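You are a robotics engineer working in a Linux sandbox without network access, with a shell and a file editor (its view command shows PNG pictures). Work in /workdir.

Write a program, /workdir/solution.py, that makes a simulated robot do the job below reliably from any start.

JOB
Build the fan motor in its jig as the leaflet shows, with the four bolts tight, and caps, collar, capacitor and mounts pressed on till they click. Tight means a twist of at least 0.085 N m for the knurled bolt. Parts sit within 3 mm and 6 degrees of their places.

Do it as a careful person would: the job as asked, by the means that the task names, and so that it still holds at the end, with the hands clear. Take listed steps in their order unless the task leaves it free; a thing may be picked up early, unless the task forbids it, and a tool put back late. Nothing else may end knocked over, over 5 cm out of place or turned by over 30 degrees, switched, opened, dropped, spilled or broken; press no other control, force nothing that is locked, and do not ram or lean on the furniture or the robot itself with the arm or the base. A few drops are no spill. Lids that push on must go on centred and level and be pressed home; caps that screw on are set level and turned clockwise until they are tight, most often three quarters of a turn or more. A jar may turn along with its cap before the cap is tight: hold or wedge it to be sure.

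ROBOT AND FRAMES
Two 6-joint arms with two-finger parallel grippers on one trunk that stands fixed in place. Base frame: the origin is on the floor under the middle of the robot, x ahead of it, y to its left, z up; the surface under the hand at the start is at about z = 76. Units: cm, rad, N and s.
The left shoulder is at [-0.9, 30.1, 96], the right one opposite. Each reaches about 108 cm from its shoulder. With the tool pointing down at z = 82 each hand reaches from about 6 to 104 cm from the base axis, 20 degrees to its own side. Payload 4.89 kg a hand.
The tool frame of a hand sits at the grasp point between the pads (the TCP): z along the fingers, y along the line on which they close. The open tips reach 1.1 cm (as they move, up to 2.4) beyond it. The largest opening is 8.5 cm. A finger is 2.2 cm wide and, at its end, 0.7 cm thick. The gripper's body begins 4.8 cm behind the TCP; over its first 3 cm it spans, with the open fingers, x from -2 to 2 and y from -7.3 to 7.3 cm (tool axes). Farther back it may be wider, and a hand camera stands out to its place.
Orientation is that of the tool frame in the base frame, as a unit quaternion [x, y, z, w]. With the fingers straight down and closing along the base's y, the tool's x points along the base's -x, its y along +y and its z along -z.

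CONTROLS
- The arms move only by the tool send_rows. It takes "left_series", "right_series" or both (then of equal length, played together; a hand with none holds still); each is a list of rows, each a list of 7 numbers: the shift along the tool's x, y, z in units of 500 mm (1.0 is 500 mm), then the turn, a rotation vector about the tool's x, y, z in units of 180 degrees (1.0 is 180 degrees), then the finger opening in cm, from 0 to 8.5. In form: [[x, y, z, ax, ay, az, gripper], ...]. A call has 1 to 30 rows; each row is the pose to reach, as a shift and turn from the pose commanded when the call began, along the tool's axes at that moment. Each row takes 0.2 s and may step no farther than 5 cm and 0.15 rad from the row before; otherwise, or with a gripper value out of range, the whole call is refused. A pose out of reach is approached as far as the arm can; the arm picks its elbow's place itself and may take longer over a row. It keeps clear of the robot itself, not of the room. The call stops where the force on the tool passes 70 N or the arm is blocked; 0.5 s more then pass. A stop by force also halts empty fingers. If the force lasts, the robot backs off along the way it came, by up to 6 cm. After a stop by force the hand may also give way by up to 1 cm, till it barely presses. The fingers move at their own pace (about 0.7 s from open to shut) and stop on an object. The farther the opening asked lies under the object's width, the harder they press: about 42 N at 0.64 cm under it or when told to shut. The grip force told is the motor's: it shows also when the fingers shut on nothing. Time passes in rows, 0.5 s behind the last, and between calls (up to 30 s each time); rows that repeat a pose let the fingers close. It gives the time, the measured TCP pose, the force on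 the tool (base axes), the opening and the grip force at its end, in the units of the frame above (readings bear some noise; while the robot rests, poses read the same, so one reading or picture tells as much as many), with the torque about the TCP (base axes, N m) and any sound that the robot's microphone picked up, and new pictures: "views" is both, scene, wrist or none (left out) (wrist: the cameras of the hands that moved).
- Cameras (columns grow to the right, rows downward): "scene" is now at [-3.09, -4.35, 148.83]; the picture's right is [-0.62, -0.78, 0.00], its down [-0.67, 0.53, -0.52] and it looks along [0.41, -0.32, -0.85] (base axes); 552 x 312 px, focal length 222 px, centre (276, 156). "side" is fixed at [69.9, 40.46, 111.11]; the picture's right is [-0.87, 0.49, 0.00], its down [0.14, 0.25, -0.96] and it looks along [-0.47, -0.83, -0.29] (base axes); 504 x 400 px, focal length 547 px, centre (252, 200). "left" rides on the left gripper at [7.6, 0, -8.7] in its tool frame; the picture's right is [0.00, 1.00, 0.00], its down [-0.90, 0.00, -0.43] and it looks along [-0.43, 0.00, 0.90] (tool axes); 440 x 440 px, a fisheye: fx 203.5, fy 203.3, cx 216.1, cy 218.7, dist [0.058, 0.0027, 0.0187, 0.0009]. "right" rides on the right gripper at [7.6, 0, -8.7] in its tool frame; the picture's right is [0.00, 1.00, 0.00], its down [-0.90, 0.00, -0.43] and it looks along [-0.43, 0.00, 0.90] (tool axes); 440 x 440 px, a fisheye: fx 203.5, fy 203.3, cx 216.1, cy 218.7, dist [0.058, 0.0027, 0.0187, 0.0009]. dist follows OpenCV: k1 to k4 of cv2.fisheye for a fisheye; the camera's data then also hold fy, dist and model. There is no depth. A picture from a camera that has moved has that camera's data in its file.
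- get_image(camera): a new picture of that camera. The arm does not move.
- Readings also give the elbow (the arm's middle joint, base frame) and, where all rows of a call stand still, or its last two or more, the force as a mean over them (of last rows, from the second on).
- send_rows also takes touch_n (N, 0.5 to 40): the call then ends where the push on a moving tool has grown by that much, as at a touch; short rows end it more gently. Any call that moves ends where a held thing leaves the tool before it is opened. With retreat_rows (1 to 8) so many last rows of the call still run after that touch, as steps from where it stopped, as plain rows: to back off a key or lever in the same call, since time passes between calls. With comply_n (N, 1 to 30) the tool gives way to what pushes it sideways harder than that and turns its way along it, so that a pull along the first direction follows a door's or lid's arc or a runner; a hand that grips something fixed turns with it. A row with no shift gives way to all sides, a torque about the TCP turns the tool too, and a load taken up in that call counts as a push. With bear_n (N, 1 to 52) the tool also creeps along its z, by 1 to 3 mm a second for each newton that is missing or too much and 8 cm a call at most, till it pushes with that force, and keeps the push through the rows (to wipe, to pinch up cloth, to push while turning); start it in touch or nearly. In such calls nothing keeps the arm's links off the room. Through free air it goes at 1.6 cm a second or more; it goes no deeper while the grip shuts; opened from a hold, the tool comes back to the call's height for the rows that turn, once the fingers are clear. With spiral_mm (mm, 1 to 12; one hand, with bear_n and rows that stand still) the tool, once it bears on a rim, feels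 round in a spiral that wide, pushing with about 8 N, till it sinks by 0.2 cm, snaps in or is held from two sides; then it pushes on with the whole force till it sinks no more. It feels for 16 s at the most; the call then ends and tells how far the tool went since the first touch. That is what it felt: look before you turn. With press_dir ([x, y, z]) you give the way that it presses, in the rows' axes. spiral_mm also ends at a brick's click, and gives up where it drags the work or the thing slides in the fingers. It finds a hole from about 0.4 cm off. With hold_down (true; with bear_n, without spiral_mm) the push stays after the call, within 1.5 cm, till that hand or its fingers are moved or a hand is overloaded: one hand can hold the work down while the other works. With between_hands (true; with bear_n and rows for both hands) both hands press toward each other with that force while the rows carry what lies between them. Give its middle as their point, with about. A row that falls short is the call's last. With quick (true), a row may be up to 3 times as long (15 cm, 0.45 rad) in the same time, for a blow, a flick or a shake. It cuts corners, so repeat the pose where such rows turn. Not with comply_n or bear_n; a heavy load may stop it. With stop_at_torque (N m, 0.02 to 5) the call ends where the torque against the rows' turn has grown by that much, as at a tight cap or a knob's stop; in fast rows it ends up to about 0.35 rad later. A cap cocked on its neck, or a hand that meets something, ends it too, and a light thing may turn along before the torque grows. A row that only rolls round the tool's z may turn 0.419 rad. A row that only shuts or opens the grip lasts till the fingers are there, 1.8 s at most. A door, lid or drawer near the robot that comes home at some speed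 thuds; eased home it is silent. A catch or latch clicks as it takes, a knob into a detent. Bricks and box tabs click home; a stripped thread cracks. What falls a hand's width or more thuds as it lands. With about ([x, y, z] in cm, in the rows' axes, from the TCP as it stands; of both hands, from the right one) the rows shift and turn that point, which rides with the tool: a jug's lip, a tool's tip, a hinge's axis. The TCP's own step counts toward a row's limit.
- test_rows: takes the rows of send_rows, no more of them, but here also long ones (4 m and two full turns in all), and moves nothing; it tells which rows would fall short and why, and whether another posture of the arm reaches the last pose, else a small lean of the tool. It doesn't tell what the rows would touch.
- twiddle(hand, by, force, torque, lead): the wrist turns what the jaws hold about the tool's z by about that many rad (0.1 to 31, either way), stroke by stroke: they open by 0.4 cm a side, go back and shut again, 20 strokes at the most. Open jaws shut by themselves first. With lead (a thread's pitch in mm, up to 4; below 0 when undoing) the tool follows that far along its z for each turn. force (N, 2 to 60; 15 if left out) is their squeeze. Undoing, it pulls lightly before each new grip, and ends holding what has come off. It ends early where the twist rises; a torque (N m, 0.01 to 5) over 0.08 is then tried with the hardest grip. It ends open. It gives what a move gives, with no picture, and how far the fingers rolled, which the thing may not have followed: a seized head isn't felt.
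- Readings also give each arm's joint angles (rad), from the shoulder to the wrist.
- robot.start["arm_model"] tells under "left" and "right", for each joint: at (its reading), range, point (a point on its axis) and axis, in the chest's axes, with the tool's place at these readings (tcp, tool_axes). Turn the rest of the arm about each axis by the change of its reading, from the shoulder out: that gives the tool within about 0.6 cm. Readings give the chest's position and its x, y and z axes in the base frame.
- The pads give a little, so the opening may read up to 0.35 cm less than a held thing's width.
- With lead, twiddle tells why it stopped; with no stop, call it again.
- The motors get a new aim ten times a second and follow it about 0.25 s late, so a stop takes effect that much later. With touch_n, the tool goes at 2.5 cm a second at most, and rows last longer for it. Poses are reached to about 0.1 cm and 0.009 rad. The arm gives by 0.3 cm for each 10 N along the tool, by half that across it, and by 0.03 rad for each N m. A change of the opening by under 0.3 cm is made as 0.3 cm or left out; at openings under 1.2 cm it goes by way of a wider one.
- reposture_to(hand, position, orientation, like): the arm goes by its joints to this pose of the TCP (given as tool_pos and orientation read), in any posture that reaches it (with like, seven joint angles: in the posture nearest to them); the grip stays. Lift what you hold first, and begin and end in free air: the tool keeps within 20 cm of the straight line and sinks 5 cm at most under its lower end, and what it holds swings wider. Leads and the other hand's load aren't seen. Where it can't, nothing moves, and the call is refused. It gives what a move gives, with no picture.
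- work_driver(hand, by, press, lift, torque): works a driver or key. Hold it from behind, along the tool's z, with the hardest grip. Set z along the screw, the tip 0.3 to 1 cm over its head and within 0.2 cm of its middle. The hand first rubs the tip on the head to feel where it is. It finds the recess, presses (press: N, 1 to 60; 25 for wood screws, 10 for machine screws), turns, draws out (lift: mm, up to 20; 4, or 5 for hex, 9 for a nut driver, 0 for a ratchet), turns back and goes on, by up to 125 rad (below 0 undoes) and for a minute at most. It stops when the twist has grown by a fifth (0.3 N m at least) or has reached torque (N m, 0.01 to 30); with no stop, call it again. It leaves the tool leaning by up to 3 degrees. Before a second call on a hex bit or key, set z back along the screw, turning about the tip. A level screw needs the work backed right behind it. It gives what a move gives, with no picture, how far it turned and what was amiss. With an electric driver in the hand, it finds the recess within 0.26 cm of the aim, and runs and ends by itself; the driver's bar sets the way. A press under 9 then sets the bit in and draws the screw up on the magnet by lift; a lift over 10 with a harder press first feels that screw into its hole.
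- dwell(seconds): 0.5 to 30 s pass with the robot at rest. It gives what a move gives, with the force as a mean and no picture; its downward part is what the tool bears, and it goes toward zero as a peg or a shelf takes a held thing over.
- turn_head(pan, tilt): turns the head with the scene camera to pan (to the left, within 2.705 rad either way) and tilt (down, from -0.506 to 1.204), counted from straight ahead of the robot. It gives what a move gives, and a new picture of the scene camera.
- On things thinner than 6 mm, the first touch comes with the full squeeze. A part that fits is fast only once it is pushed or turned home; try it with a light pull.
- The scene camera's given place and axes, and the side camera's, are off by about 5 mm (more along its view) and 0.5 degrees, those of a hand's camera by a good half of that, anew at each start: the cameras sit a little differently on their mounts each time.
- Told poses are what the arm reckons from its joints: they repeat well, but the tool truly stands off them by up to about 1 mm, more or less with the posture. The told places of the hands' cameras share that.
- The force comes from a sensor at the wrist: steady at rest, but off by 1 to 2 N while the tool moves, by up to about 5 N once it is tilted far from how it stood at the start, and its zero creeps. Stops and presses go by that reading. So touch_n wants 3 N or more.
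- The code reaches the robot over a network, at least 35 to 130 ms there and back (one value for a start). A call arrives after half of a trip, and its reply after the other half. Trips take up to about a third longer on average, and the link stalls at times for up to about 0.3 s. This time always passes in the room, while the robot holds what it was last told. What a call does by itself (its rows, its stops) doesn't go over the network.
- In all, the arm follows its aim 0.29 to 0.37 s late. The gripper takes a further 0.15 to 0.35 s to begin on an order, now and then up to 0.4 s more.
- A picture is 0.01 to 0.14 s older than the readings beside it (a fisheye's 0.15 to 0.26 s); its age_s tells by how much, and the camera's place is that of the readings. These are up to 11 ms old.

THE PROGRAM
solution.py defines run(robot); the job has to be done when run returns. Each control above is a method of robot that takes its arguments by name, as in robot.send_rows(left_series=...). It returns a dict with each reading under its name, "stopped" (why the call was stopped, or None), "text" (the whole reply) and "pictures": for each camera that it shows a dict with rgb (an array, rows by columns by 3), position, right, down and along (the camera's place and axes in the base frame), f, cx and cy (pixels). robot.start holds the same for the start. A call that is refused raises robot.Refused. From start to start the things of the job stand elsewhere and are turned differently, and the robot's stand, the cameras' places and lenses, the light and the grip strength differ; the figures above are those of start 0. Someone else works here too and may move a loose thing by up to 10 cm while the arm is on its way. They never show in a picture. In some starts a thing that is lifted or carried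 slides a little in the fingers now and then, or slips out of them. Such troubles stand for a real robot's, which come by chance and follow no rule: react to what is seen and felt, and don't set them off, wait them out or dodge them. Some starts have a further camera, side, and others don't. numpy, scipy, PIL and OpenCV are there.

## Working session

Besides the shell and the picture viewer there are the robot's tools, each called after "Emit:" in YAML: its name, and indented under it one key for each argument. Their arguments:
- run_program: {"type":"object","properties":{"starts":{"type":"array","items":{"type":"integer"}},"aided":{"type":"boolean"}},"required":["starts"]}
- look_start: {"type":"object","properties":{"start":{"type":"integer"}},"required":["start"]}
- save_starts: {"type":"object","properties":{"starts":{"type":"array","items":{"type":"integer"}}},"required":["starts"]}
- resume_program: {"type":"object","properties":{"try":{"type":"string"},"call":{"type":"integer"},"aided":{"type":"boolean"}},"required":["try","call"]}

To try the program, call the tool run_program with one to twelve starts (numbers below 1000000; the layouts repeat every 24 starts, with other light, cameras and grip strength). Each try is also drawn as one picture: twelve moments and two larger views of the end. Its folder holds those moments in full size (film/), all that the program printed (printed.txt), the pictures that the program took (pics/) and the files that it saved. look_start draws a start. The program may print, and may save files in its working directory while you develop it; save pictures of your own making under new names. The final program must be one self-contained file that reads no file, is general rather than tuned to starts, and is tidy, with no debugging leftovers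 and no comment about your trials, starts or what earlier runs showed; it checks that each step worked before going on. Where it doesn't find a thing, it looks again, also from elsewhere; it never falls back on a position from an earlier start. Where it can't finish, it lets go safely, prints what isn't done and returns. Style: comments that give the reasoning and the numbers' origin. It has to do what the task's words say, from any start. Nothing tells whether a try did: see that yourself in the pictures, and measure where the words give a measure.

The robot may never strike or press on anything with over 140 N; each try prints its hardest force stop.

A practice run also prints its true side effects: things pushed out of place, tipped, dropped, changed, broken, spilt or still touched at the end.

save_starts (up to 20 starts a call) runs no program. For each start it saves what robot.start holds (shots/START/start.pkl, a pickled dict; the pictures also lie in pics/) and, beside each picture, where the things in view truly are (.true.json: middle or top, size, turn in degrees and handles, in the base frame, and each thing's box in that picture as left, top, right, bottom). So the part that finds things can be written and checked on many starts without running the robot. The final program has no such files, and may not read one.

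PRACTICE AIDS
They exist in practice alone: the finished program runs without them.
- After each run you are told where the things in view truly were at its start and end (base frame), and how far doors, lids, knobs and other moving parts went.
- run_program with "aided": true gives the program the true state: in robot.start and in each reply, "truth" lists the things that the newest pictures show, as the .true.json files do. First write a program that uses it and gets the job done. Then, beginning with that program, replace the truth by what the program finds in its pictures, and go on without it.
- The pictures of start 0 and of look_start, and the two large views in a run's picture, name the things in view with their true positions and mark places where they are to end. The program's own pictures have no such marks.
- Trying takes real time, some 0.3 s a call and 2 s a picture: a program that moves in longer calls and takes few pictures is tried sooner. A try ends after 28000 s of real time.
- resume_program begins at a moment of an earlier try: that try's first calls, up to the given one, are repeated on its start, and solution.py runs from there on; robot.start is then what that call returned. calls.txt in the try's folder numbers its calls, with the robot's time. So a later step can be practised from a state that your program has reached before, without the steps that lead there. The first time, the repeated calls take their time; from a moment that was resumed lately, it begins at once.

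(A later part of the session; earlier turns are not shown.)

```bash
cd /workdir && cat src/45_parts.py src/55_seats.py
```

```text
# --------------------------------------------------------------------------------------------------
# The parts
# --------------------------------------------------------------------------------------------------

@dataclass(eq=False)
class Kind:
    """A sort of part. Its frame has the origin in the middle of its foot and z along its axis."""
    name: str
    width: float
    height: float
    outline: np.ndarray
    patches: list            # (paint, samples), a sample being a place and a normal on the surface
    solids: list             # the heaviest first
    holds: list              # (width, from, to): the stretches of its side that the pads may take
    squeeze: float = 1.0     # the fingers are asked to shut this far under the width
    is_round: bool = True
    reversible: bool = False  # both ends look alike
    also_shows: tuple = ()   # further paints by which it may catch the eye


def patch(radius, z, facing=1):
    return rim(radius, z, facing)[:, [0, 3]]


def flank(radius, zs):
    """Surface samples on the side of a cylinder that faces the camera."""
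    return np.array([(radius * out + z * UP, out) for out in heading(np.linspace(-0.9, 0.9, 5))
                     for z in zs])


def ring(name, paint, radius, height, bore, recess=None, squeeze=1.0):
    """A plain ring, or a cap if its underside has a recess of that radius."""
    holes = [rim(bore, height, hole=True), rim(recess or bore, 0, -1, hole=True)]
    if recess:
        holes.append(rim(bore, height - 0.2, -1, hole=True))
    middle = (radius + bore) / 2
    surface = [patch(middle, height), patch(middle, 0, -1),
               flank(radius, np.linspace(0.25, 0.75, int(2 * height) + 1) * height)]
    return Kind(name, 2 * radius, height, np.vstack([drum(radius, 0, height)] + holes),
                [(paint, np.vstack(surface))], [post(0, 0, radius, 0, height)],
                [(2 * radius, min(0, height - 0.45), height)], squeeze, reversible=not recess)


def plate(z, facing=1):
    """The square face, with its four bolt holes, that stator and front bracket share."""
    return np.vstack([square((-3.1, 3.1), (-3.1, 3.1), z, facing, 0.6)]
                     + [rim(0.28, z, facing, at, hole=True)[::2] for at in BOLT_HOLES])


SLEEVE = ring('sleeve bearing', 'bronze', 0.75, 1.4, 0.42)
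FELT = ring('felt ring', 'cream', 1.25, 0.6, 0.79, squeeze=0.35)
BLACK_CAP = ring('black cap', 'black', 1.64, 1.05, 0.65, recess=1.35)
BRASS_CAP = ring('brass cap', 'brass', 1.64, 1.05, 0.65, recess=1.35)
SPACER = ring('nylon spacer', 'white', 0.75, 1.0, 0.42)
WASHER = ring('fibre washer', 'red', 0.95, 0.2, 0.42, squeeze=0.4)
COLLAR = ring('collar', 'green', 1.1, 0.9, 0.41)
MOUNT = ring('rubber mount', 'black', 0.8, 1.2, 0.33, squeeze=0.6)
CAPACITOR = Kind(
    'capacitor', 2.4, 4.4, np.vstack([drum(1.2, 0, 4.4), rim(0.95, 4.4, hole=True)]),
    [('white', np.vstack([flank(1.2, (0.4, 1.6, 2.8, 4.0)), patch(0.6, 0, -1)])),
     ('black', patch(0.5, 4.4))], [post(0, 0, 1.2, 0, 4.4)], [(2.4, 0, 4.4)])
BOLT = Kind(
    'bolt', 1.36, 6.1, np.vstack([drum(0.68, 4.6, 6.1), drum(0.2, 0, 3.6, ends=())]),
    [('steel', np.vstack([patch(0.35, 6.1), flank(0.68, (5, 5.4, 5.8))[6:9], flank(0.2, (1, 2, 3))[6:9]]))],
    [post(0, 0, 0.68, 4.6, 6.1), post(0, 0, 0.2, 0, 4.6)], [(1.36, 4.6, 6.1)], also_shows=('white',))
ROTOR = Kind(
    'rotor', 3.4, 12.7,
    np.vstack([drum(1.7, 3.85, 5.85, ends=()), rim(1.58, 6.15), rim(1.58, 3.55, -1),
               drum(0.4, 0.1, 2.6, ends=(-1,)), drum(0.4, 6.6, 12.6, ends=(1,))]),
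    [('steel', np.vstack([patch(1.1, 6.15), patch(1.1, 3.55, -1), flank(0.4, (8, 10, 12))[6:9]])),
     ('black', flank(1.7, (4.4, 5.3)))],
    [post(0, 0, 1.7, 3.55, 6.15), post(0, 0, 0.4, 0, 12.7)], [(0.8, 6.6, 12.3), (3.4, 3.85, 5.85)],
    also_shows=('black', 'white'))
STATOR = Kind(
    'stator', 6.2, 3.4,
    np.vstack([plate(2.7), rim(2.7, 3.2, hole=True), rim(1.87, 3.35, hole=True)]),
    [('copper', patch(2.3, 3.4)),
     ('steel', np.array([((*at, 2.7), UP) for corner in BOLT_HOLES / 2.45
                         for at in (corner * (2.85, 1.85), corner * (1.85, 2.85))]))],
    [box((-3.1, 3.1), (-3.1, 3.1), (0.7, 2.7)), post(0, 0, 2.75, 0, 3.4)], [(6.2, 0.7, 2.7)],
    is_round=False)
FRONT_BRACKET = Kind(
    'front bracket', 6.2, 3.1,
    np.vstack([plate(2.5), rim(1.64, 3.1), rim(0.8, 3.1, hole=True)]
              + [square(sorted((1.9 * x, 3.0 * x)), sorted((3.1 * y, 3.42 * y)), 2.4, spacing=0.3)
                 for x, y in grid((-1, 1), (-1, 1))]),
    [('steel', np.vstack([patch(2.6, 2.5), patch(1.25, 3.1)[::2],
                          [((*at, 2.4), UP) for at in grid((-2.7, -2.2, 2.2, 2.7), (-3.27, 3.27))]]))],
    [box((-3.1, 3.1), (-3.1, 3.1), (2.1, 2.5)), post(0, 0, 1.65, 2.5, 3.1)]
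    + [box((1.9 * x, 3.0 * x), (1.9 * y, 3.42 * y), (0, 2.5)) for x, y in grid((-1, 1), (-1, 1))],
    [(6.2, 1.4, 2.5)], is_round=False)


@dataclass(eq=False)
class Part:
    kind: Kind
    foot: np.ndarray
    axes: np.ndarray
    score: float = 0.0       # how well the pictures bear this pose out

    @property
    def centre(self):
        return self.foot + self.axes[:, 2] * self.kind.height / 2

    @property
    def body(self):
        """The middle of its heaviest piece."""
        return self.foot + self.axes @ self.kind.solids[0].centre

    @property
    def upright(self):
        return self.axes[2, 2] > 0.9995

    @property
    def leaning(self):
        """Neither standing nor lying, so that only the pictures tell its tilt."""
        return not self.upright and abs(self.axes[2, 2] - lying_axes(self.kind)[2, 2]) > 1e-6

    def solids(self):
        return [solid.placed(self.foot, self.axes) for solid in self.kind.solids]

    def turned(self, angle):
        """The part after a turn about the upright through its heaviest piece."""
        spin = turn(UP, angle)
        return Part(self.kind, self.body + spin @ (self.foot - self.body), spin @ self.axes)

    def distance(self, points):
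        return np.min([solid.distance(points) for solid in self.solids()], 0)


def resemblance(kind, views, feet, axes, coarseness=0.0):
    """How well each pose explains the views, from 0 to about 1.5.

    It adds the contrast along the edges and the paint on the faces, less that paint round about."""
    total = weight = 0.0
    for view in views:
        if kind.is_round:
            side = unit(np.cross(axes[..., 2], view.position - feet))
            axes = np.stack([np.cross(side, axes[..., 2]), side, axes[..., 2]], -1)
        pixels, normals, faces = trace(view, kind.outline, feet, axes)
        seen = (faces > 0) * sample(view.free(), pixels)
        edges = np.sum(seen * contrast(view, pixels, (0.8 + 1.2 * coarseness) * normals), 1)
        border = seen * (faces == 1)
        spill = np.sum(border * sample(view.likeness(kind.patches[0][0]), pixels + 2.5 * normals), 1)
        painted = area = 0.0
        for paint, surface in kind.patches:
            places = feet[:, None] + surface[:, 0] @ axes.transpose(0, 2, 1)
            facing = np.sum(unit(view.position - places) * (surface[:, 1] @ axes.transpose(0, 2, 1)), -1)
            spots = view.project(places)
            shown = np.maximum(facing - 0.1, 0) * sample(view.free(), spots)
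            painted += np.sum(shown * sample(view.likeness(paint), spots), 1)
            area += shown.sum(1)
        share = seen.sum(1) / np.maximum((faces > 0).sum(1), 1)
        total += share * (edges / (seen.sum(1) + 1)
                          + 0.7 * (painted / (area + 0.3) - spill / (border.sum(1) + 1)))
        weight += share
    return total / np.maximum(weight, 0.5 * len(views))


def unsupported(kind, feet, axes, solids):
    """How far each pose clearly sinks into the solids, or hovers over them."""
    corners = np.vstack([solid.corners() for solid in kind.solids])
    gap = gaps(feet[:, None] + corners @ axes.transpose(0, 2, 1), 0.0, solids, 1.0)
    return np.clip(np.abs(gap) - 0.05 - 0.03 * kind.width, 0, 0.5)


def refine(part, views, shift, spin=0.0, tilt=0.0, solids=None, count=300):
    """The best pose near the part's. It stays level, or tilts while it touches the solids."""
    kind = part.kind

    def poses(trials):
        axes = turn(UP, trials[:, 5]) @ turn(trials[:, 3:] * [1, 1, 0]) @ part.axes
        return part.body + trials[:, :3] - axes @ kind.solids[0].centre, axes

    def score(trials, coarseness):
        feet, axes = poses(trials)
        found = resemblance(kind, views, feet, axes, coarseness)
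        if tilt:
            found -= 0.3 * unsupported(kind, feet, axes, solids)
        return found

    spread = np.array([shift, shift, shift * (tilt > 0), tilt, tilt, spin])
    trials = np.vstack([np.zeros(6), RANDOM.uniform(-1, 1, (count, 6)) * spread])
    best, found = climb(score, trials, np.minimum(0.3 * spread, 0.3), 12 if tilt else 7)
    feet, axes = poses(best[None])
    return Part(kind, feet[0], axes[0], found)


def lying_axes(kind):
    """A part with a thin shaft rests on its thick piece and the shaft's end."""
    return turn(Y, np.pi / 2 - {BOLT: 0.1, ROTOR: -0.017}.get(kind, 0.0))


def resting(kind, place, axes):
    """The part with its body over the place and its lowest point at the place's height."""
    foot = place - axes @ kind.solids[0].centre
    lowest = min(solid.placed(foot, axes).corners()[:, 2].min() for solid in kind.solids)
    return Part(kind, foot + (place[2] - lowest) * UP, axes)


def locate(kind, views, place, solids, reach=0.8):
    """The pose near the place that explains the views best: standing, lying or leaning."""
    def best_of(parts):
        return max(parts, key=lambda part: part.score)

    size = max(kind.width, kind.height)
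    around = grid((-1, 0, 1), (-1, 0, 1), (0,))
    found = []
    for at in grid(place[:1], place[1:2], np.unique(ground(place + (reach + 0.3) * around, solids))):
        if not kind.is_round:   # a square's outline fits nearly as well after a quarter turn
            part = refine(resting(kind, at, np.eye(3)), views, reach, np.pi / 2, count=900)
            found += [part, refine(part.turned(np.pi / 2), views, 0.1, 0.05, count=20)]
            continue
        part = refine(resting(kind, at, lying_axes(kind)), views, reach + 0.1 * kind.height, np.pi,
                      count=int(300 + 200 * kind.height))
        found.append(part)
        if not kind.reversible:   # and a lying part's after a half turn
            found.append(refine(part.turned(np.pi), views, 0.4, 0.1, count=100))
        if kind is not BOLT:
            found.append(refine(resting(kind, at, np.eye(3)), views, reach, count=150))
    for part in found:   # of two poses that fit alike, the plainer one is likelier
        part.score -= (0.02 * (not part.upright)
                       + 0.5 * unsupported(kind, part.foot[None], part.axes[None], solids)[0])
    best = best_of(found)
    spread = best.centre + (0.6 * size + 0.3) * np.vstack([unit(around), around / 2])
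    if np.ptp(ground(spread, solids)) > 0:   # there is something to lean on
        tries = [refine(best, views, 0.3, 0.1, 0.3, solids)]
        if kind.is_round and kind.height < 2 * kind.width:
            upright = Part(kind, best.centre + (0.2 - kind.height / 2) * UP, np.eye(3))
            tries.append(refine(upright, views, reach, 0, 1.0, solids, count=2000))
        leaning = best_of(tries)
        # The more freedom a fit has, the better it has to be, above all for a slight tilt.
        off = length(np.cross(leaning.axes[:, 2], best.axes[:, 2])) * size
        leaning.score -= 0.04 + 0.07 * max(1 - off, 0)
        if leaning.score > best.score and off > 0.3:
            best = leaning
    return best


def sightings(kind, paint, views, solids, shunned, count):
    """The places where a blot of the paint and of the kind's size stands out, the best first."""
    step = 0.25
    xs, ys = np.arange(-21, 32, step), np.arange(-40, 48, step)
    plan = grid(xs, ys, (0,)).reshape(len(xs), len(ys), 3)
    taken = ground(plan, shunned) > TABLE_Z
    plan[..., 2] = ground(plan, solids)
    best = np.zeros(taken.shape)
    for height in {0.8 * min(kind.height, 7.7), 0.8 * min(kind.width, kind.height)}:
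        total, weight = 0.0, 0.3
        for view in views:
            pixels = view.project(plan + height * UP)
            sight = unit(view.position - plan - height * UP)
            # A line of sight that goes on past the bench's edge meets the grey floor.
            beyond = plan[..., 0] - sight[..., 0] / sight[..., 2] * height < -20.5
            trust = sample(view.free(), pixels) * sight[..., 2] ** 4 * np.where(beyond, 0.3, 1)
            total += trust * sample(view.likeness(paint), pixels)
            weight += trust
        inner, outer = (cv2.GaussianBlur(total / weight, None, share * kind.width / step)
                        for share in (0.3, 0.7))
        best = np.maximum(best, np.where(taken, 0, inner - outer))
    peaks = (best == cv2.dilate(best, np.ones((9, 9)))) & (best > max(0.2 * best.max(), 0.01))
    return plan[peaks][np.argsort(-best[peaks])[:count]]


def clear_views(views, place, solids, count=3):
    """The views that show the place largest, and unhidden."""
    def merit(view):
        ray = np.linspace(place, view.position, 60)[4:]
        hidden = gaps(ray[None], 0.0, solids)[0] < 0.1
        shown = sample(view.free(), view.project(place + grid((-1, 1), (-1, 1), (0,)))).mean()
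        return shown ** 2 * (0.3 if hidden else 1) / length(view.position - place)

    ranked = sorted(((merit(view), view) for view in views), key=lambda entry: -entry[0])
    return [view for value, view in ranked[:count] if value >= 0.5 * ranked[0][0]]
# --------------------------------------------------------------------------------------------------
# The leaflet
# --------------------------------------------------------------------------------------------------

@dataclass(eq=False)
class Seat:
    """A place that guides a part. The heights are those of the part's foot."""
    kind: Kind
    at: tuple
    home: float
    mouth: float          # here the part first meets the pin or the hole
    caught: float         # from here on down it is guided, and may be let go
    tips: float = 0.0     # the opening with which the fingertips bear on its top
    fit: str = 'loose'    # 'loose', 'tight', 'click' or 'thread'

    def part(self):
        return Part(self.kind, np.array([*self.at, self.home]), np.eye(3))


AXIS, SHAFT_TOP = (0, 0), 13.1
# Step 1, the rear bracket, already lies in the jig.
STEPS = [
    Seat(SLEEVE, AXIS, 2.0, BOSS_TOP, 2.5, 0, 'tight'),
    Seat(FELT, AXIS, 2.6, 3.4, 3.3, 1.8),
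    Seat(BLACK_CAP, AXIS, 2.6, 3.4, 3.0, 1.3, 'click'),
    Seat(STATOR, AXIS, 3.5, 4.8, 3.8, 4.0),
    Seat(ROTOR, AXIS, 0.4, 6.9, 2.5, 0),
    Seat(SPACER, AXIS, 6.5, SHAFT_TOP, 12.3, 1.0),
    Seat(WASHER, AXIS, 7.5, SHAFT_TOP, 12.3, 1.2),
    Seat(FRONT_BRACKET, AXIS, 5.7, SHAFT_TOP, 5.95, 2.0),
    Seat(SLEEVE, AXIS, 8.2, SHAFT_TOP, 12.8, 0.9, 'tight'),
    *[Seat(BOLT, BOLT_HOLES[i], 3.6, 8.2, 4.4, 0, 'thread') for i in (0, 3, 1, 2)],   # crosswise
    Seat(FELT, AXIS, 8.8, SHAFT_TOP, 9.5, 1.8),
    Seat(BRASS_CAP, AXIS, 8.8, SHAFT_TOP, 9.25, 1.5, 'click'),
    Seat(COLLAR, AXIS, 9.9, SHAFT_TOP, 12.4, 1.2, 'click'),
    Seat(CAPACITOR, CUP, 2.0, CUP_TOP, 2.9, 0, 'click'),
    *[Seat(MOUNT, at, EAR_TOP, STUD_TOP, 2.7, 0, 'click') for at in STUDS],
]
# Where the parts are kept that cannot stand by themselves or be taken from a flat top.
HOLDERS = ([Seat(FELT, at, PEG_SHOULDER, 1.4, 1.2) for at in FELT_PEGS]
           + [Seat(WASHER, at, PEG_SHOULDER, 1.3, 1.1) for at in WASHER_PEGS]
           + [Seat(BOLT, at, 0.1, 4.7, 3.0) for at in RACK_HOLES]
           + [Seat(ROTOR, STAND.centre[:2], 0.0, 3.25, 1.8)])


def holder_of(part):
    """The seat in which the part sits, or None."""
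    for seat in HOLDERS + STEPS:
        if (seat.kind is part.kind and length(part.foot[:2] - seat.at) < 0.6
                and seat.home - 0.3 < part.foot[2] < seat.mouth + 0.3):
            return seat
    return None


DOUBTFUL = 0.7   # resemblance: the bare bench scores about 0.2, a part 0.9 to 1.4


def is_sure(part):
    """Bare steel mirrors what is round it, so it scores less than a painted part."""
    if holder_of(part):
        return part.score > DOUBTFUL + 0.05
    return part.score > (0.88 if part.kind.patches[0][0] == 'steel' else 1.0)


def census(kinds, views, solids, shunned, known, refuted):
    """Finds a part for each entry of kinds, clear of the known ones, as far as the views show."""
    found = []

    def is_new(place):
        return all(part.distance(place + np.outer((0, 1.4), UP)).min() > 0.3
                   for part in known + found)

    def candidates(kind):
        for part in (seat.part() for seat in HOLDERS if seat.kind is kind):
            yield refine(part, clear_views(views, part.body + UP, solids), 0.15, count=30)
        for paint in (kind.patches[0][0], *kind.also_shows):
            for place in sightings(kind, paint, views, solids, shunned, kinds.count(kind) + 6):
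                if is_new(place + 0.7 * UP):
                    yield locate(kind, clear_views(views, place + 0.7 * UP, solids), place, solids)

    def missing(kind):
        return kinds.count(kind) > sum(part.kind is kind for part in found)

    # Large parts go first, as a small outline may fit somewhere on them.
    for kind in sorted(set(kinds), key=lambda kind: (-kind.width * kind.height ** 0.3, kind.name)):
        doubtful = []
        for part in candidates(kind):
            if any(other.kind is kind and length(other.body - part.body) < 1 for other in refuted):
                part.score -= 0.25
            if is_sure(part) and is_new(part.body):
                found.append(part)
            elif part.score > DOUBTFUL:
                doubtful.append(part)
            if not missing(kind):
                break
        for part in sorted(doubtful, key=lambda part: -part.score):
            if missing(kind) and is_new(part.body):
                found.append(part)
    return found
```

```bash
cd /workdir && cat src/60_plan.py src/70_bench.py
```

```text
# --------------------------------------------------------------------------------------------------
# Planning a pick and place
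# --------------------------------------------------------------------------------------------------

LEAST_GAP = 0.09   # about what the arm and the pictures are off by
COST_MAX = 12.0    # an easy move costs under 1, standing a small ring up about 4
LEAN_MAX = 1.2     # leaning farther, the gripper's body meets the board


@dataclass(eq=False)
class Goal:
    choices: list          # pairs of a pose for the part and its cost
    seat: Seat = None
    lean_max: float = LEAN_MAX


@dataclass(eq=False)
class Move:
    cost: float
    hand: Hand
    width: float
    opening: float
    held: Part             # in the tool frame
    start: Part
    end: Part
    seat: Seat


def tool_pose(held, part):
    """Where the tool has to be for the part that it holds to have the given part's pose."""
    axes = part.axes @ held.axes.T
    return part.foot - axes @ held.foot, axes


def lift_of(seat):
    """How far a part goes straight up or down before it is free of the seat, or of the bench."""
    return seat.mouth - seat.home + 1.2 if seat else 2.0


def spins(kind):
    """The turns about its own axis that leave a part's grasps the same."""
    count = 24 if kind.is_round else 4
    return turn(UP, np.arange(count) * 2 * np.pi / count)


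def alike(part):
    """All the poses that look the same as the part's. One has its y level, for the fingers."""
    axes = part.axes
    if part.kind.is_round:
        level = unit(np.cross(UP, axes[:, 2]) + 1e-6 * Y)
        axes = np.stack([np.cross(level, axes[:, 2]), level, axes[:, 2]], -1)
    ways = [axes, axes @ turn(Y, np.pi)] if part.kind.reversible else [axes]
    return [Part(part.kind, part.centre - way[:, 2] * part.kind.height / 2, way @ spin)
            for way in ways if way[2, 2] > -0.3 or len(ways) == 1 for spin in spins(part.kind)]


def side_grasps(kind, width, low, high):
    """Tool poses, in the part's frame, that pinch its sides between two heights, with costs."""
    pitches = np.radians(np.r_[3, 6, 10, 15:166:7.5])
    count = int((high - low) / 1.2) + 1
    pitch, anchor, across, depth = grid(
        np.r_[0, pitches, -pitches], low + (np.arange(count) + 0.5) / count * (high - low),
        (-0.85, -0.6, -0.3, 0, 0.3, 0.6, 0.85), (-0.15, 0, 0.1, 0.2, 0.3, 0.45, 0.6, 0.8, 1.1)).T
    axes = turn(Y, pitch) @ DOWNWARD
    tips = np.outer(anchor, UP) + across[:, None] * axes[..., 0] + depth[:, None] * axes[..., 2]
    # A pad touches along a line. It has to reach 2 mm past that line, or the part pops out.
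    heights, covered = np.linspace(low, high, 41), True
    for beside in (-0.2, 0.2):
        on_pad = (grid((beside,), (0,), heights) - tips[:, None]) @ axes
        covered &= ((np.abs(on_pad[..., 0]) < PAD_HALF_WIDTH)
                    & (np.abs(on_pad[..., 2] + PAD_LENGTH / 2) < PAD_LENGTH / 2))
    contact = covered.mean(1) * (high - low)
    middle = covered @ heights / np.maximum(covered.sum(1), 1)
    lever = np.abs((middle - kind.solids[0].centre[2]) * np.sin(pitch))
    cost = (2 * np.maximum(1 - contact / min(high - low, 2.5), 0) ** 2 + 0.2 * np.abs(across)
            + 0.1 * lever ** 2)
    good = contact > min(0.3, 0.3 * kind.height)
    return (tips - axes[..., 2] * tip_depth(width))[good], axes[good], cost[good]


def end_grasps(kind):
    """Tool poses that pinch a lying part by its end faces, where its sides are out of reach."""
    across, depth = kind.width * grid((-0.6, -0.45, -0.3, 0, 0.3, 0.45, 0.6), (-0.1, 0.1, 0.35)).T
    axes = np.tile(np.stack([Y, UP, X], -1), (len(across), 1, 1))
    positions = kind.height / 2 * UP + np.outer(across, Y) + np.outer(depth - tip_depth(kind.height), X)
    return positions, axes, 1 + 0.3 * np.abs(across) - 0.3 * depth


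class Options:
    """The tool poses for each grasp (rows) with each pose of the part (columns), and their costs."""

    def __init__(self, hand, positions, axes, width, goal):
        self.hand, self.width, self.lift = hand, width, lift_of(goal.seat)
        self.parts = [part for part, _ in goal.choices]
        part_axes = np.array([part.axes for part in self.parts])
        self.positions = [part.foot for part in self.parts] + np.einsum('aij,gj->gai', part_axes, positions)
        self.axes = part_axes @ axes[:, None]
        lean = np.arccos(np.clip(-self.axes[..., 2, 2], -1, 1))
        self.cost = np.full(lean.shape, np.inf)
        good = lean < goal.lean_max
        corners = grid((-PAD_HALF_WIDTH, PAD_HALF_WIDTH), (-width / 2, width / 2), (tip_depth(width),))
        for test in (lambda p, a: gaps(p[:, None] + corners @ a.transpose(0, 2, 1), 0.0, [BOARD, TABLE]) > LEAST_GAP,
                     lambda p, a: hand.reaches(p, a) & hand.reaches(p + max(self.lift, 3) * UP, a)):
            if good.any():
                good[good] = test(self.positions[good], self.axes[good])
        if good.any():
            self.cost[good] = (([cost for _, cost in goal.choices] + lean * (1 + lean))[good]
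                               + 0.02 * effort(hand, self.positions[good], self.axes[good]))

    def cheapest(self, rows, budgets, opening, solids):
        """For each of the rows, the best column that keeps clear of the solids, and its cost."""
        columns = np.argsort(self.cost[rows], 1)[:, :24]
        cost = self.cost[rows[:, None], columns]
        cost[cost > budgets[:, None]] = np.inf
        positions, axes = self.positions[rows[:, None], columns], self.axes[rows[:, None], columns]
        positions += axes[..., 2] * (tip_depth(self.width) - tip_depth(opening))   # as they shut
        # Meeting something from above is harmless at a touch's force, so only the room to the
        # sides is paid for: it is measured a little higher up.
        for rise, wanted, price in ((0, 2 * LEAST_GAP, 0), (0.8, 0.8, 1.5)):
            good = np.isfinite(cost)
            if good.any():
                gap = self.hand.clearance(positions[good] + rise * UP, axes[good], opening, solids,
                                          enough=wanted)
                cost[good] += np.where(gap > LEAST_GAP, price * (1 - gap / wanted) ** 2, np.inf)
        return columns[np.arange(len(rows)), cost.argmin(1)], cost.min(1)


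def plan(hand, part, goal, solids, by_ends, bound, whim):
    """The cheapest Move that brings the part to the goal, or None if none is under the bound.

    Random costs up to whim make it try another way after a failure."""
    kind, best = part.kind, None
    source = Goal([(pose, whim * RANDOM.random()) for pose in alike(part)], holder_of(part))
    families = [(hold[0], *side_grasps(kind, *hold)) for hold in kind.holds]
    if by_ends and kind.is_round and kind.height < 5:
        families.append((kind.height, *end_grasps(kind)))
    for width, positions, axes, costs in families:
        usable = np.isfinite(Options(hand, positions, axes, width, source).cost.min(1))
        balls, radii = gripper_balls(width + 0.5)
        balls = positions[usable, None] + balls @ axes[usable].transpose(0, 2, 1)
        usable[usable] = gaps(balls, radii, kind.solids) > 0.2
        if not usable.any():
            continue
        positions, axes = positions[usable], axes[usable]
        costs = costs[usable] + whim * RANDOM.random(len(axes))
        picks, places = (Options(hand, positions, axes, width, end) for end in (source, goal))
        least = costs + picks.cost.min(1) + places.cost.min(1)
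        for play, price in ((1.0, 0.0), (0.5, 0.5)):
            for rows in np.array_split(np.argsort(least), len(least) // 12 + 1):
                rows = rows[least[rows] + price < 0.85 * bound]   # small gains aren't worth the time
                if not len(rows):
                    break
                budgets = bound - price - costs[rows]
                starts, start_costs = picks.cheapest(rows, budgets, width + play, solids)
                ends, end_costs = places.cheapest(rows, budgets - start_costs, width + play, solids)
                totals = price + costs[rows] + start_costs + end_costs
                i = totals.argmin()
                if totals[i] < bound:
                    bound = totals[i]
                    held = Part(kind, -positions[rows[i]] @ axes[rows[i]], axes[rows[i]].T)
                    best = Move(bound, hand, width, width + play, held, picks.parts[starts[i]],
                                places.parts[ends[i]], goal.seat)
    return best


def seated(seat, lean_max=LEAN_MAX):
    """The goal of fitting the seat. The front bracket's tabs go towards the ears."""
    ways = spins(seat.kind)[::2 if seat.kind is FRONT_BRACKET else 1]
    return Goal([(Part(seat.kind, seat.part().foot, axes), 0.0) for axes in ways], seat, lean_max)


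def standing(kind, spots):
    """The goal of standing on one of the spots.

    A squat ring rights itself when let go at a tilt, which leaves room for the pads' corners."""
    tipping = np.arctan2(kind.width, kind.height) * (kind.is_round and kind.width > kind.height)
    releases = np.unique(grid(tipping * np.arange(-3, 4) / 4, (0, 0.3 * bool(tipping))), axis=0)
    return Goal([(Part(kind, spot + (abs(np.sin(tilt)) * kind.width / 2 + drop) * UP,
                       spin @ turn(Y, tilt)), 3.5 * abs(tilt) + 2 * drop)
                 for spot in spots for spin in turn(UP, np.arange(8) * np.pi / 4)
                 for tilt, drop in releases])


def lying(kind, spots):
    """The goal of lying on one of the spots."""
    return Goal([(resting(kind, spot, spin @ lying_axes(kind) @ roll), 0.0) for spot in spots
                 for spin in spins(kind)[::2] for roll in spins(kind)[::12]])


def free_spots(hand, kind, solids, count=3):
    """Roomy places on the board that the hand reaches with ease."""
    margin = max(kind.width, kind.height) / 2 + 1.5
    spots = grid(np.arange(-18.5 + margin, 9.5 - margin), np.arange(-22, 29 - margin), (0,))
    others = [solid for solid in solids if solid not in (BOARD, TABLE)]
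    # Tall things need a wider berth, since the hand may have to lean.
    room = gaps(spots[:, None] + np.outer((0.5, 6, 11), UP), np.array([0, 3, 5]), others, 7.0)
    stretch = length(hand.posture(spots + 3 * UP, DOWNWARD)[:, 1:3])
    merit = room - 0.4 * np.maximum(np.abs(stretch - 54) - 20, 0) - 0.03 * length(spots)
    chosen = []
    for _ in range(count):
        if not chosen or room[merit.argmax()] > margin:
            chosen.append(spots[merit.argmax()])
        merit[length(spots - spots[merit.argmax()]) < 6] = -np.inf
    return chosen
# --------------------------------------------------------------------------------------------------
# Knowing the bench
# --------------------------------------------------------------------------------------------------

UNSEEN = box((-22, 30), (-40, 48), (-60, 13))   # any part, even the standing rotor, is under this
MOTOR = np.array([0.0, 0.0, 3.0])
STATIONS = [(1, -17), (-15, -19), (-15, 1), (-15, 22), (4, 30), (5, 12)]
FAR_STATIONS = [(17, -14), (0, -32), (-10, 36), (18, 27), (17, 7)]


class Bench:
    """Both hands, and what they know of the things on the bench."""

    def __init__(self, robot):
        self.robot = robot
        self.hands = [Hand(robot, 'right'), Hand(robot, 'left')]   # the one nearer the jig first
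        self.unparked = list(self.hands)
        self.steps = list(STEPS)   # those still to do
        self.fitted = []
        self.loose = None          # None while nothing is known of the loose parts
        self.refuted = []          # what looked like a part from afar, but not from close by

    def structure(self):
        return FIXTURES + [solid for part in self.fitted for solid in part.solids()]

    def solids(self, but=None):
        found = self.structure()
        if self.loose is None:
            return found + [UNSEEN]
        for part in self.loose:
            if part is not but:
                found += part.solids()
                if part.kind is ROTOR and part.upright:   # it topples at the lightest touch
                    found += [post(*part.foot[:2], 2.2, -1, part.foot[2] + 6.5),
                              post(*part.foot[:2], 1.0, -1, part.foot[2] + 13)]
        return found

    def go(self, hand, position, axes, opening=None):
        """Sends the other arm home and this one to the pose. Fingers shut first, but open last."""
        for other in self.unparked:
            if other is not hand:
                other.park(self.solids())
        self.unparked = [hand]
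        opening = hand.asked_opening if opening is None else opening
        hand.asked_opening = min(opening, hand.asked_opening)
        hand.travel(position, axes, self.solids())
        if opening > hand.asked_opening:
            hand.grip(opening)

    def look(self, hand, target, distance, earlier=(), size=3.0, **wishes):
        opening = WIDE_OPEN if size > 2.9 else hand.asked_opening
        pose = viewpoint(hand, target, distance, self.solids(), opening, earlier, size, **wishes)
        self.go(hand, *pose, opening)
        return hand.picture()

    def find_frame(self):
        """Finds the bench roughly, then to a few millimetres. Returns the view that showed it."""
        views = [View(data) for data in self.robot.start['pictures'].values()]
        for pan in (0.0, -0.7, 0.7, 0.0):
            _, yaw, origin = rough_bench(views)
            for hand in self.hands:
                hand.origin, hand.axes = origin, turn(UP, yaw)
            # The right hand is nearer the bolts, so it is preferred while it reaches the jig.
            self.hands.sort(key=lambda hand: (max(length((origin - SHOULDER * hand.mirror)[:2]), 83),
                                              hand.name != 'right'))
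            hand = self.hands[0]
            view = self.look(hand, MOTOR, 26)
            offset, score = bench_offset(view, 2.2, 0.05)
            if score > 0.2:   # a true fit scores about 0.35, a false one about 0.1
                hand.origin, hand.axes = hand.to_base(offset[:3], turn(UP, offset[3]))
                return View(view.data, hand, view.opening)
            views.append(View(self.robot.turn_head(pan=pan, tilt=0.85)['pictures']['scene']))
        raise Trouble('the board with the jig is not to be seen')

    def calibrate(self, hand, views):
        misfit = adjust(hand, views, [bench_offset(view, 0.9, 0.004)[0][:3] for view in views])
        if misfit > 0.6:   # sound fits leave about 0.3 pixels
            raise Trouble('the jig does not look as expected')

    def measure_jig(self, hand):
        """Fits the hand's bench frame and camera to close views of the jig from all sides."""
        views = []
        for distance, lean in ((24, 0), (17, 0), (17, 0), (18, 0.5), (18, 0.5), (24, 0)):
            views.append(self.look(hand, MOTOR, distance, views[-3:], lean=lean))
        self.calibrate(hand, views)
        return views

    def overviews(self, stations):
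        """Pictures from high over the stations, a little to the front to see behind the board."""
        self.loose, views = None, []
        for station in stations + RANDOM.uniform(-1.5, 1.5, (len(stations), 2)):
            side = UP - 0.35 * X if station[0] < -12 else None
            for hand in self.hands:
                try:
                    views.append(self.look(hand, np.append(station, 0), 25, side=side))
                    break
                except Trouble as trouble:
                    print(f'The {hand.name} hand cannot look there: {trouble}')
        return views

    def take_stock(self, views=None):
        """Finds the loose parts. For missing ones it looks farther out, and round the motor."""
        views = views or self.overviews([(-3, -2)] + STATIONS)
        found, shunned = [], CLUTTER + JIG
        for search in range(5):
            wanted = [seat.kind for seat in self.steps]
            for part in found:
                wanted.remove(part.kind)
            if not wanted:
                break
            if search == 1:
                views += self.overviews(FAR_STATIONS)
                for side in heading(np.arange(4) * np.pi / 2):
                    views.append(self.look(self.hands[0], MOTOR, 20, side=UP + 0.5 * side))
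            if search == 3:   # last, since much in the motor looks like a part
                shunned = CLUTTER
            self.loose = found + census(wanted, views, self.structure(), shunned,
                                        found + self.fitted, self.refuted)
            for part in self.loose[len(found):]:
                if not is_sure(part):
                    self.examine(part)
            found = self.loose

    def examine(self, part):
        """Measures a loose part from close by. Returns its new record, or None, and the views."""
        kind, holder = part.kind, holder_of(part)
        size = kind.width if holder and kind is BOLT else max(kind.width, kind.height)
        hand = min(self.hands, key=lambda hand: max(
            length(hand.posture(part.body + 8 * UP, DOWNWARD)[1:3]), STRETCH_MAX + 3))
        target = part.body if kind is BOLT else part.centre
        views = []
        for _ in range(1 if holder else 2):
            views.append(self.look(hand, target, 14 + 0.5 * size, views, 0.6 + 0.6 * size))
        if holder:
            found = refine(part, views, 0.25)
        else:
            found = locate(kind, views, part.body, self.structure())
        if not holder and not (found.upright and is_sure(found)) and found.score > DOUBTFUL - 0.15:
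            # A look at its end tells which way round it lies.
            side = UP + 0.9 * unit(found.axes[:, 2] * [1, 1, 0] + 0.1 * RANDOM.standard_normal(3))
            views.append(self.look(hand, target, 14 + 0.5 * size, (), 0.6 + 0.6 * size, side=side))
            found = max((locate(kind, views, found.body, self.structure(), reach)
                         for reach in (0.3, 0.8)), key=lambda found: found.score)
        self.loose.remove(part)
        if found.score < DOUBTFUL + 0.1 * (not holder):
            self.refuted.append(part)
            return None, views
        self.loose.append(found)
        return found, views
```

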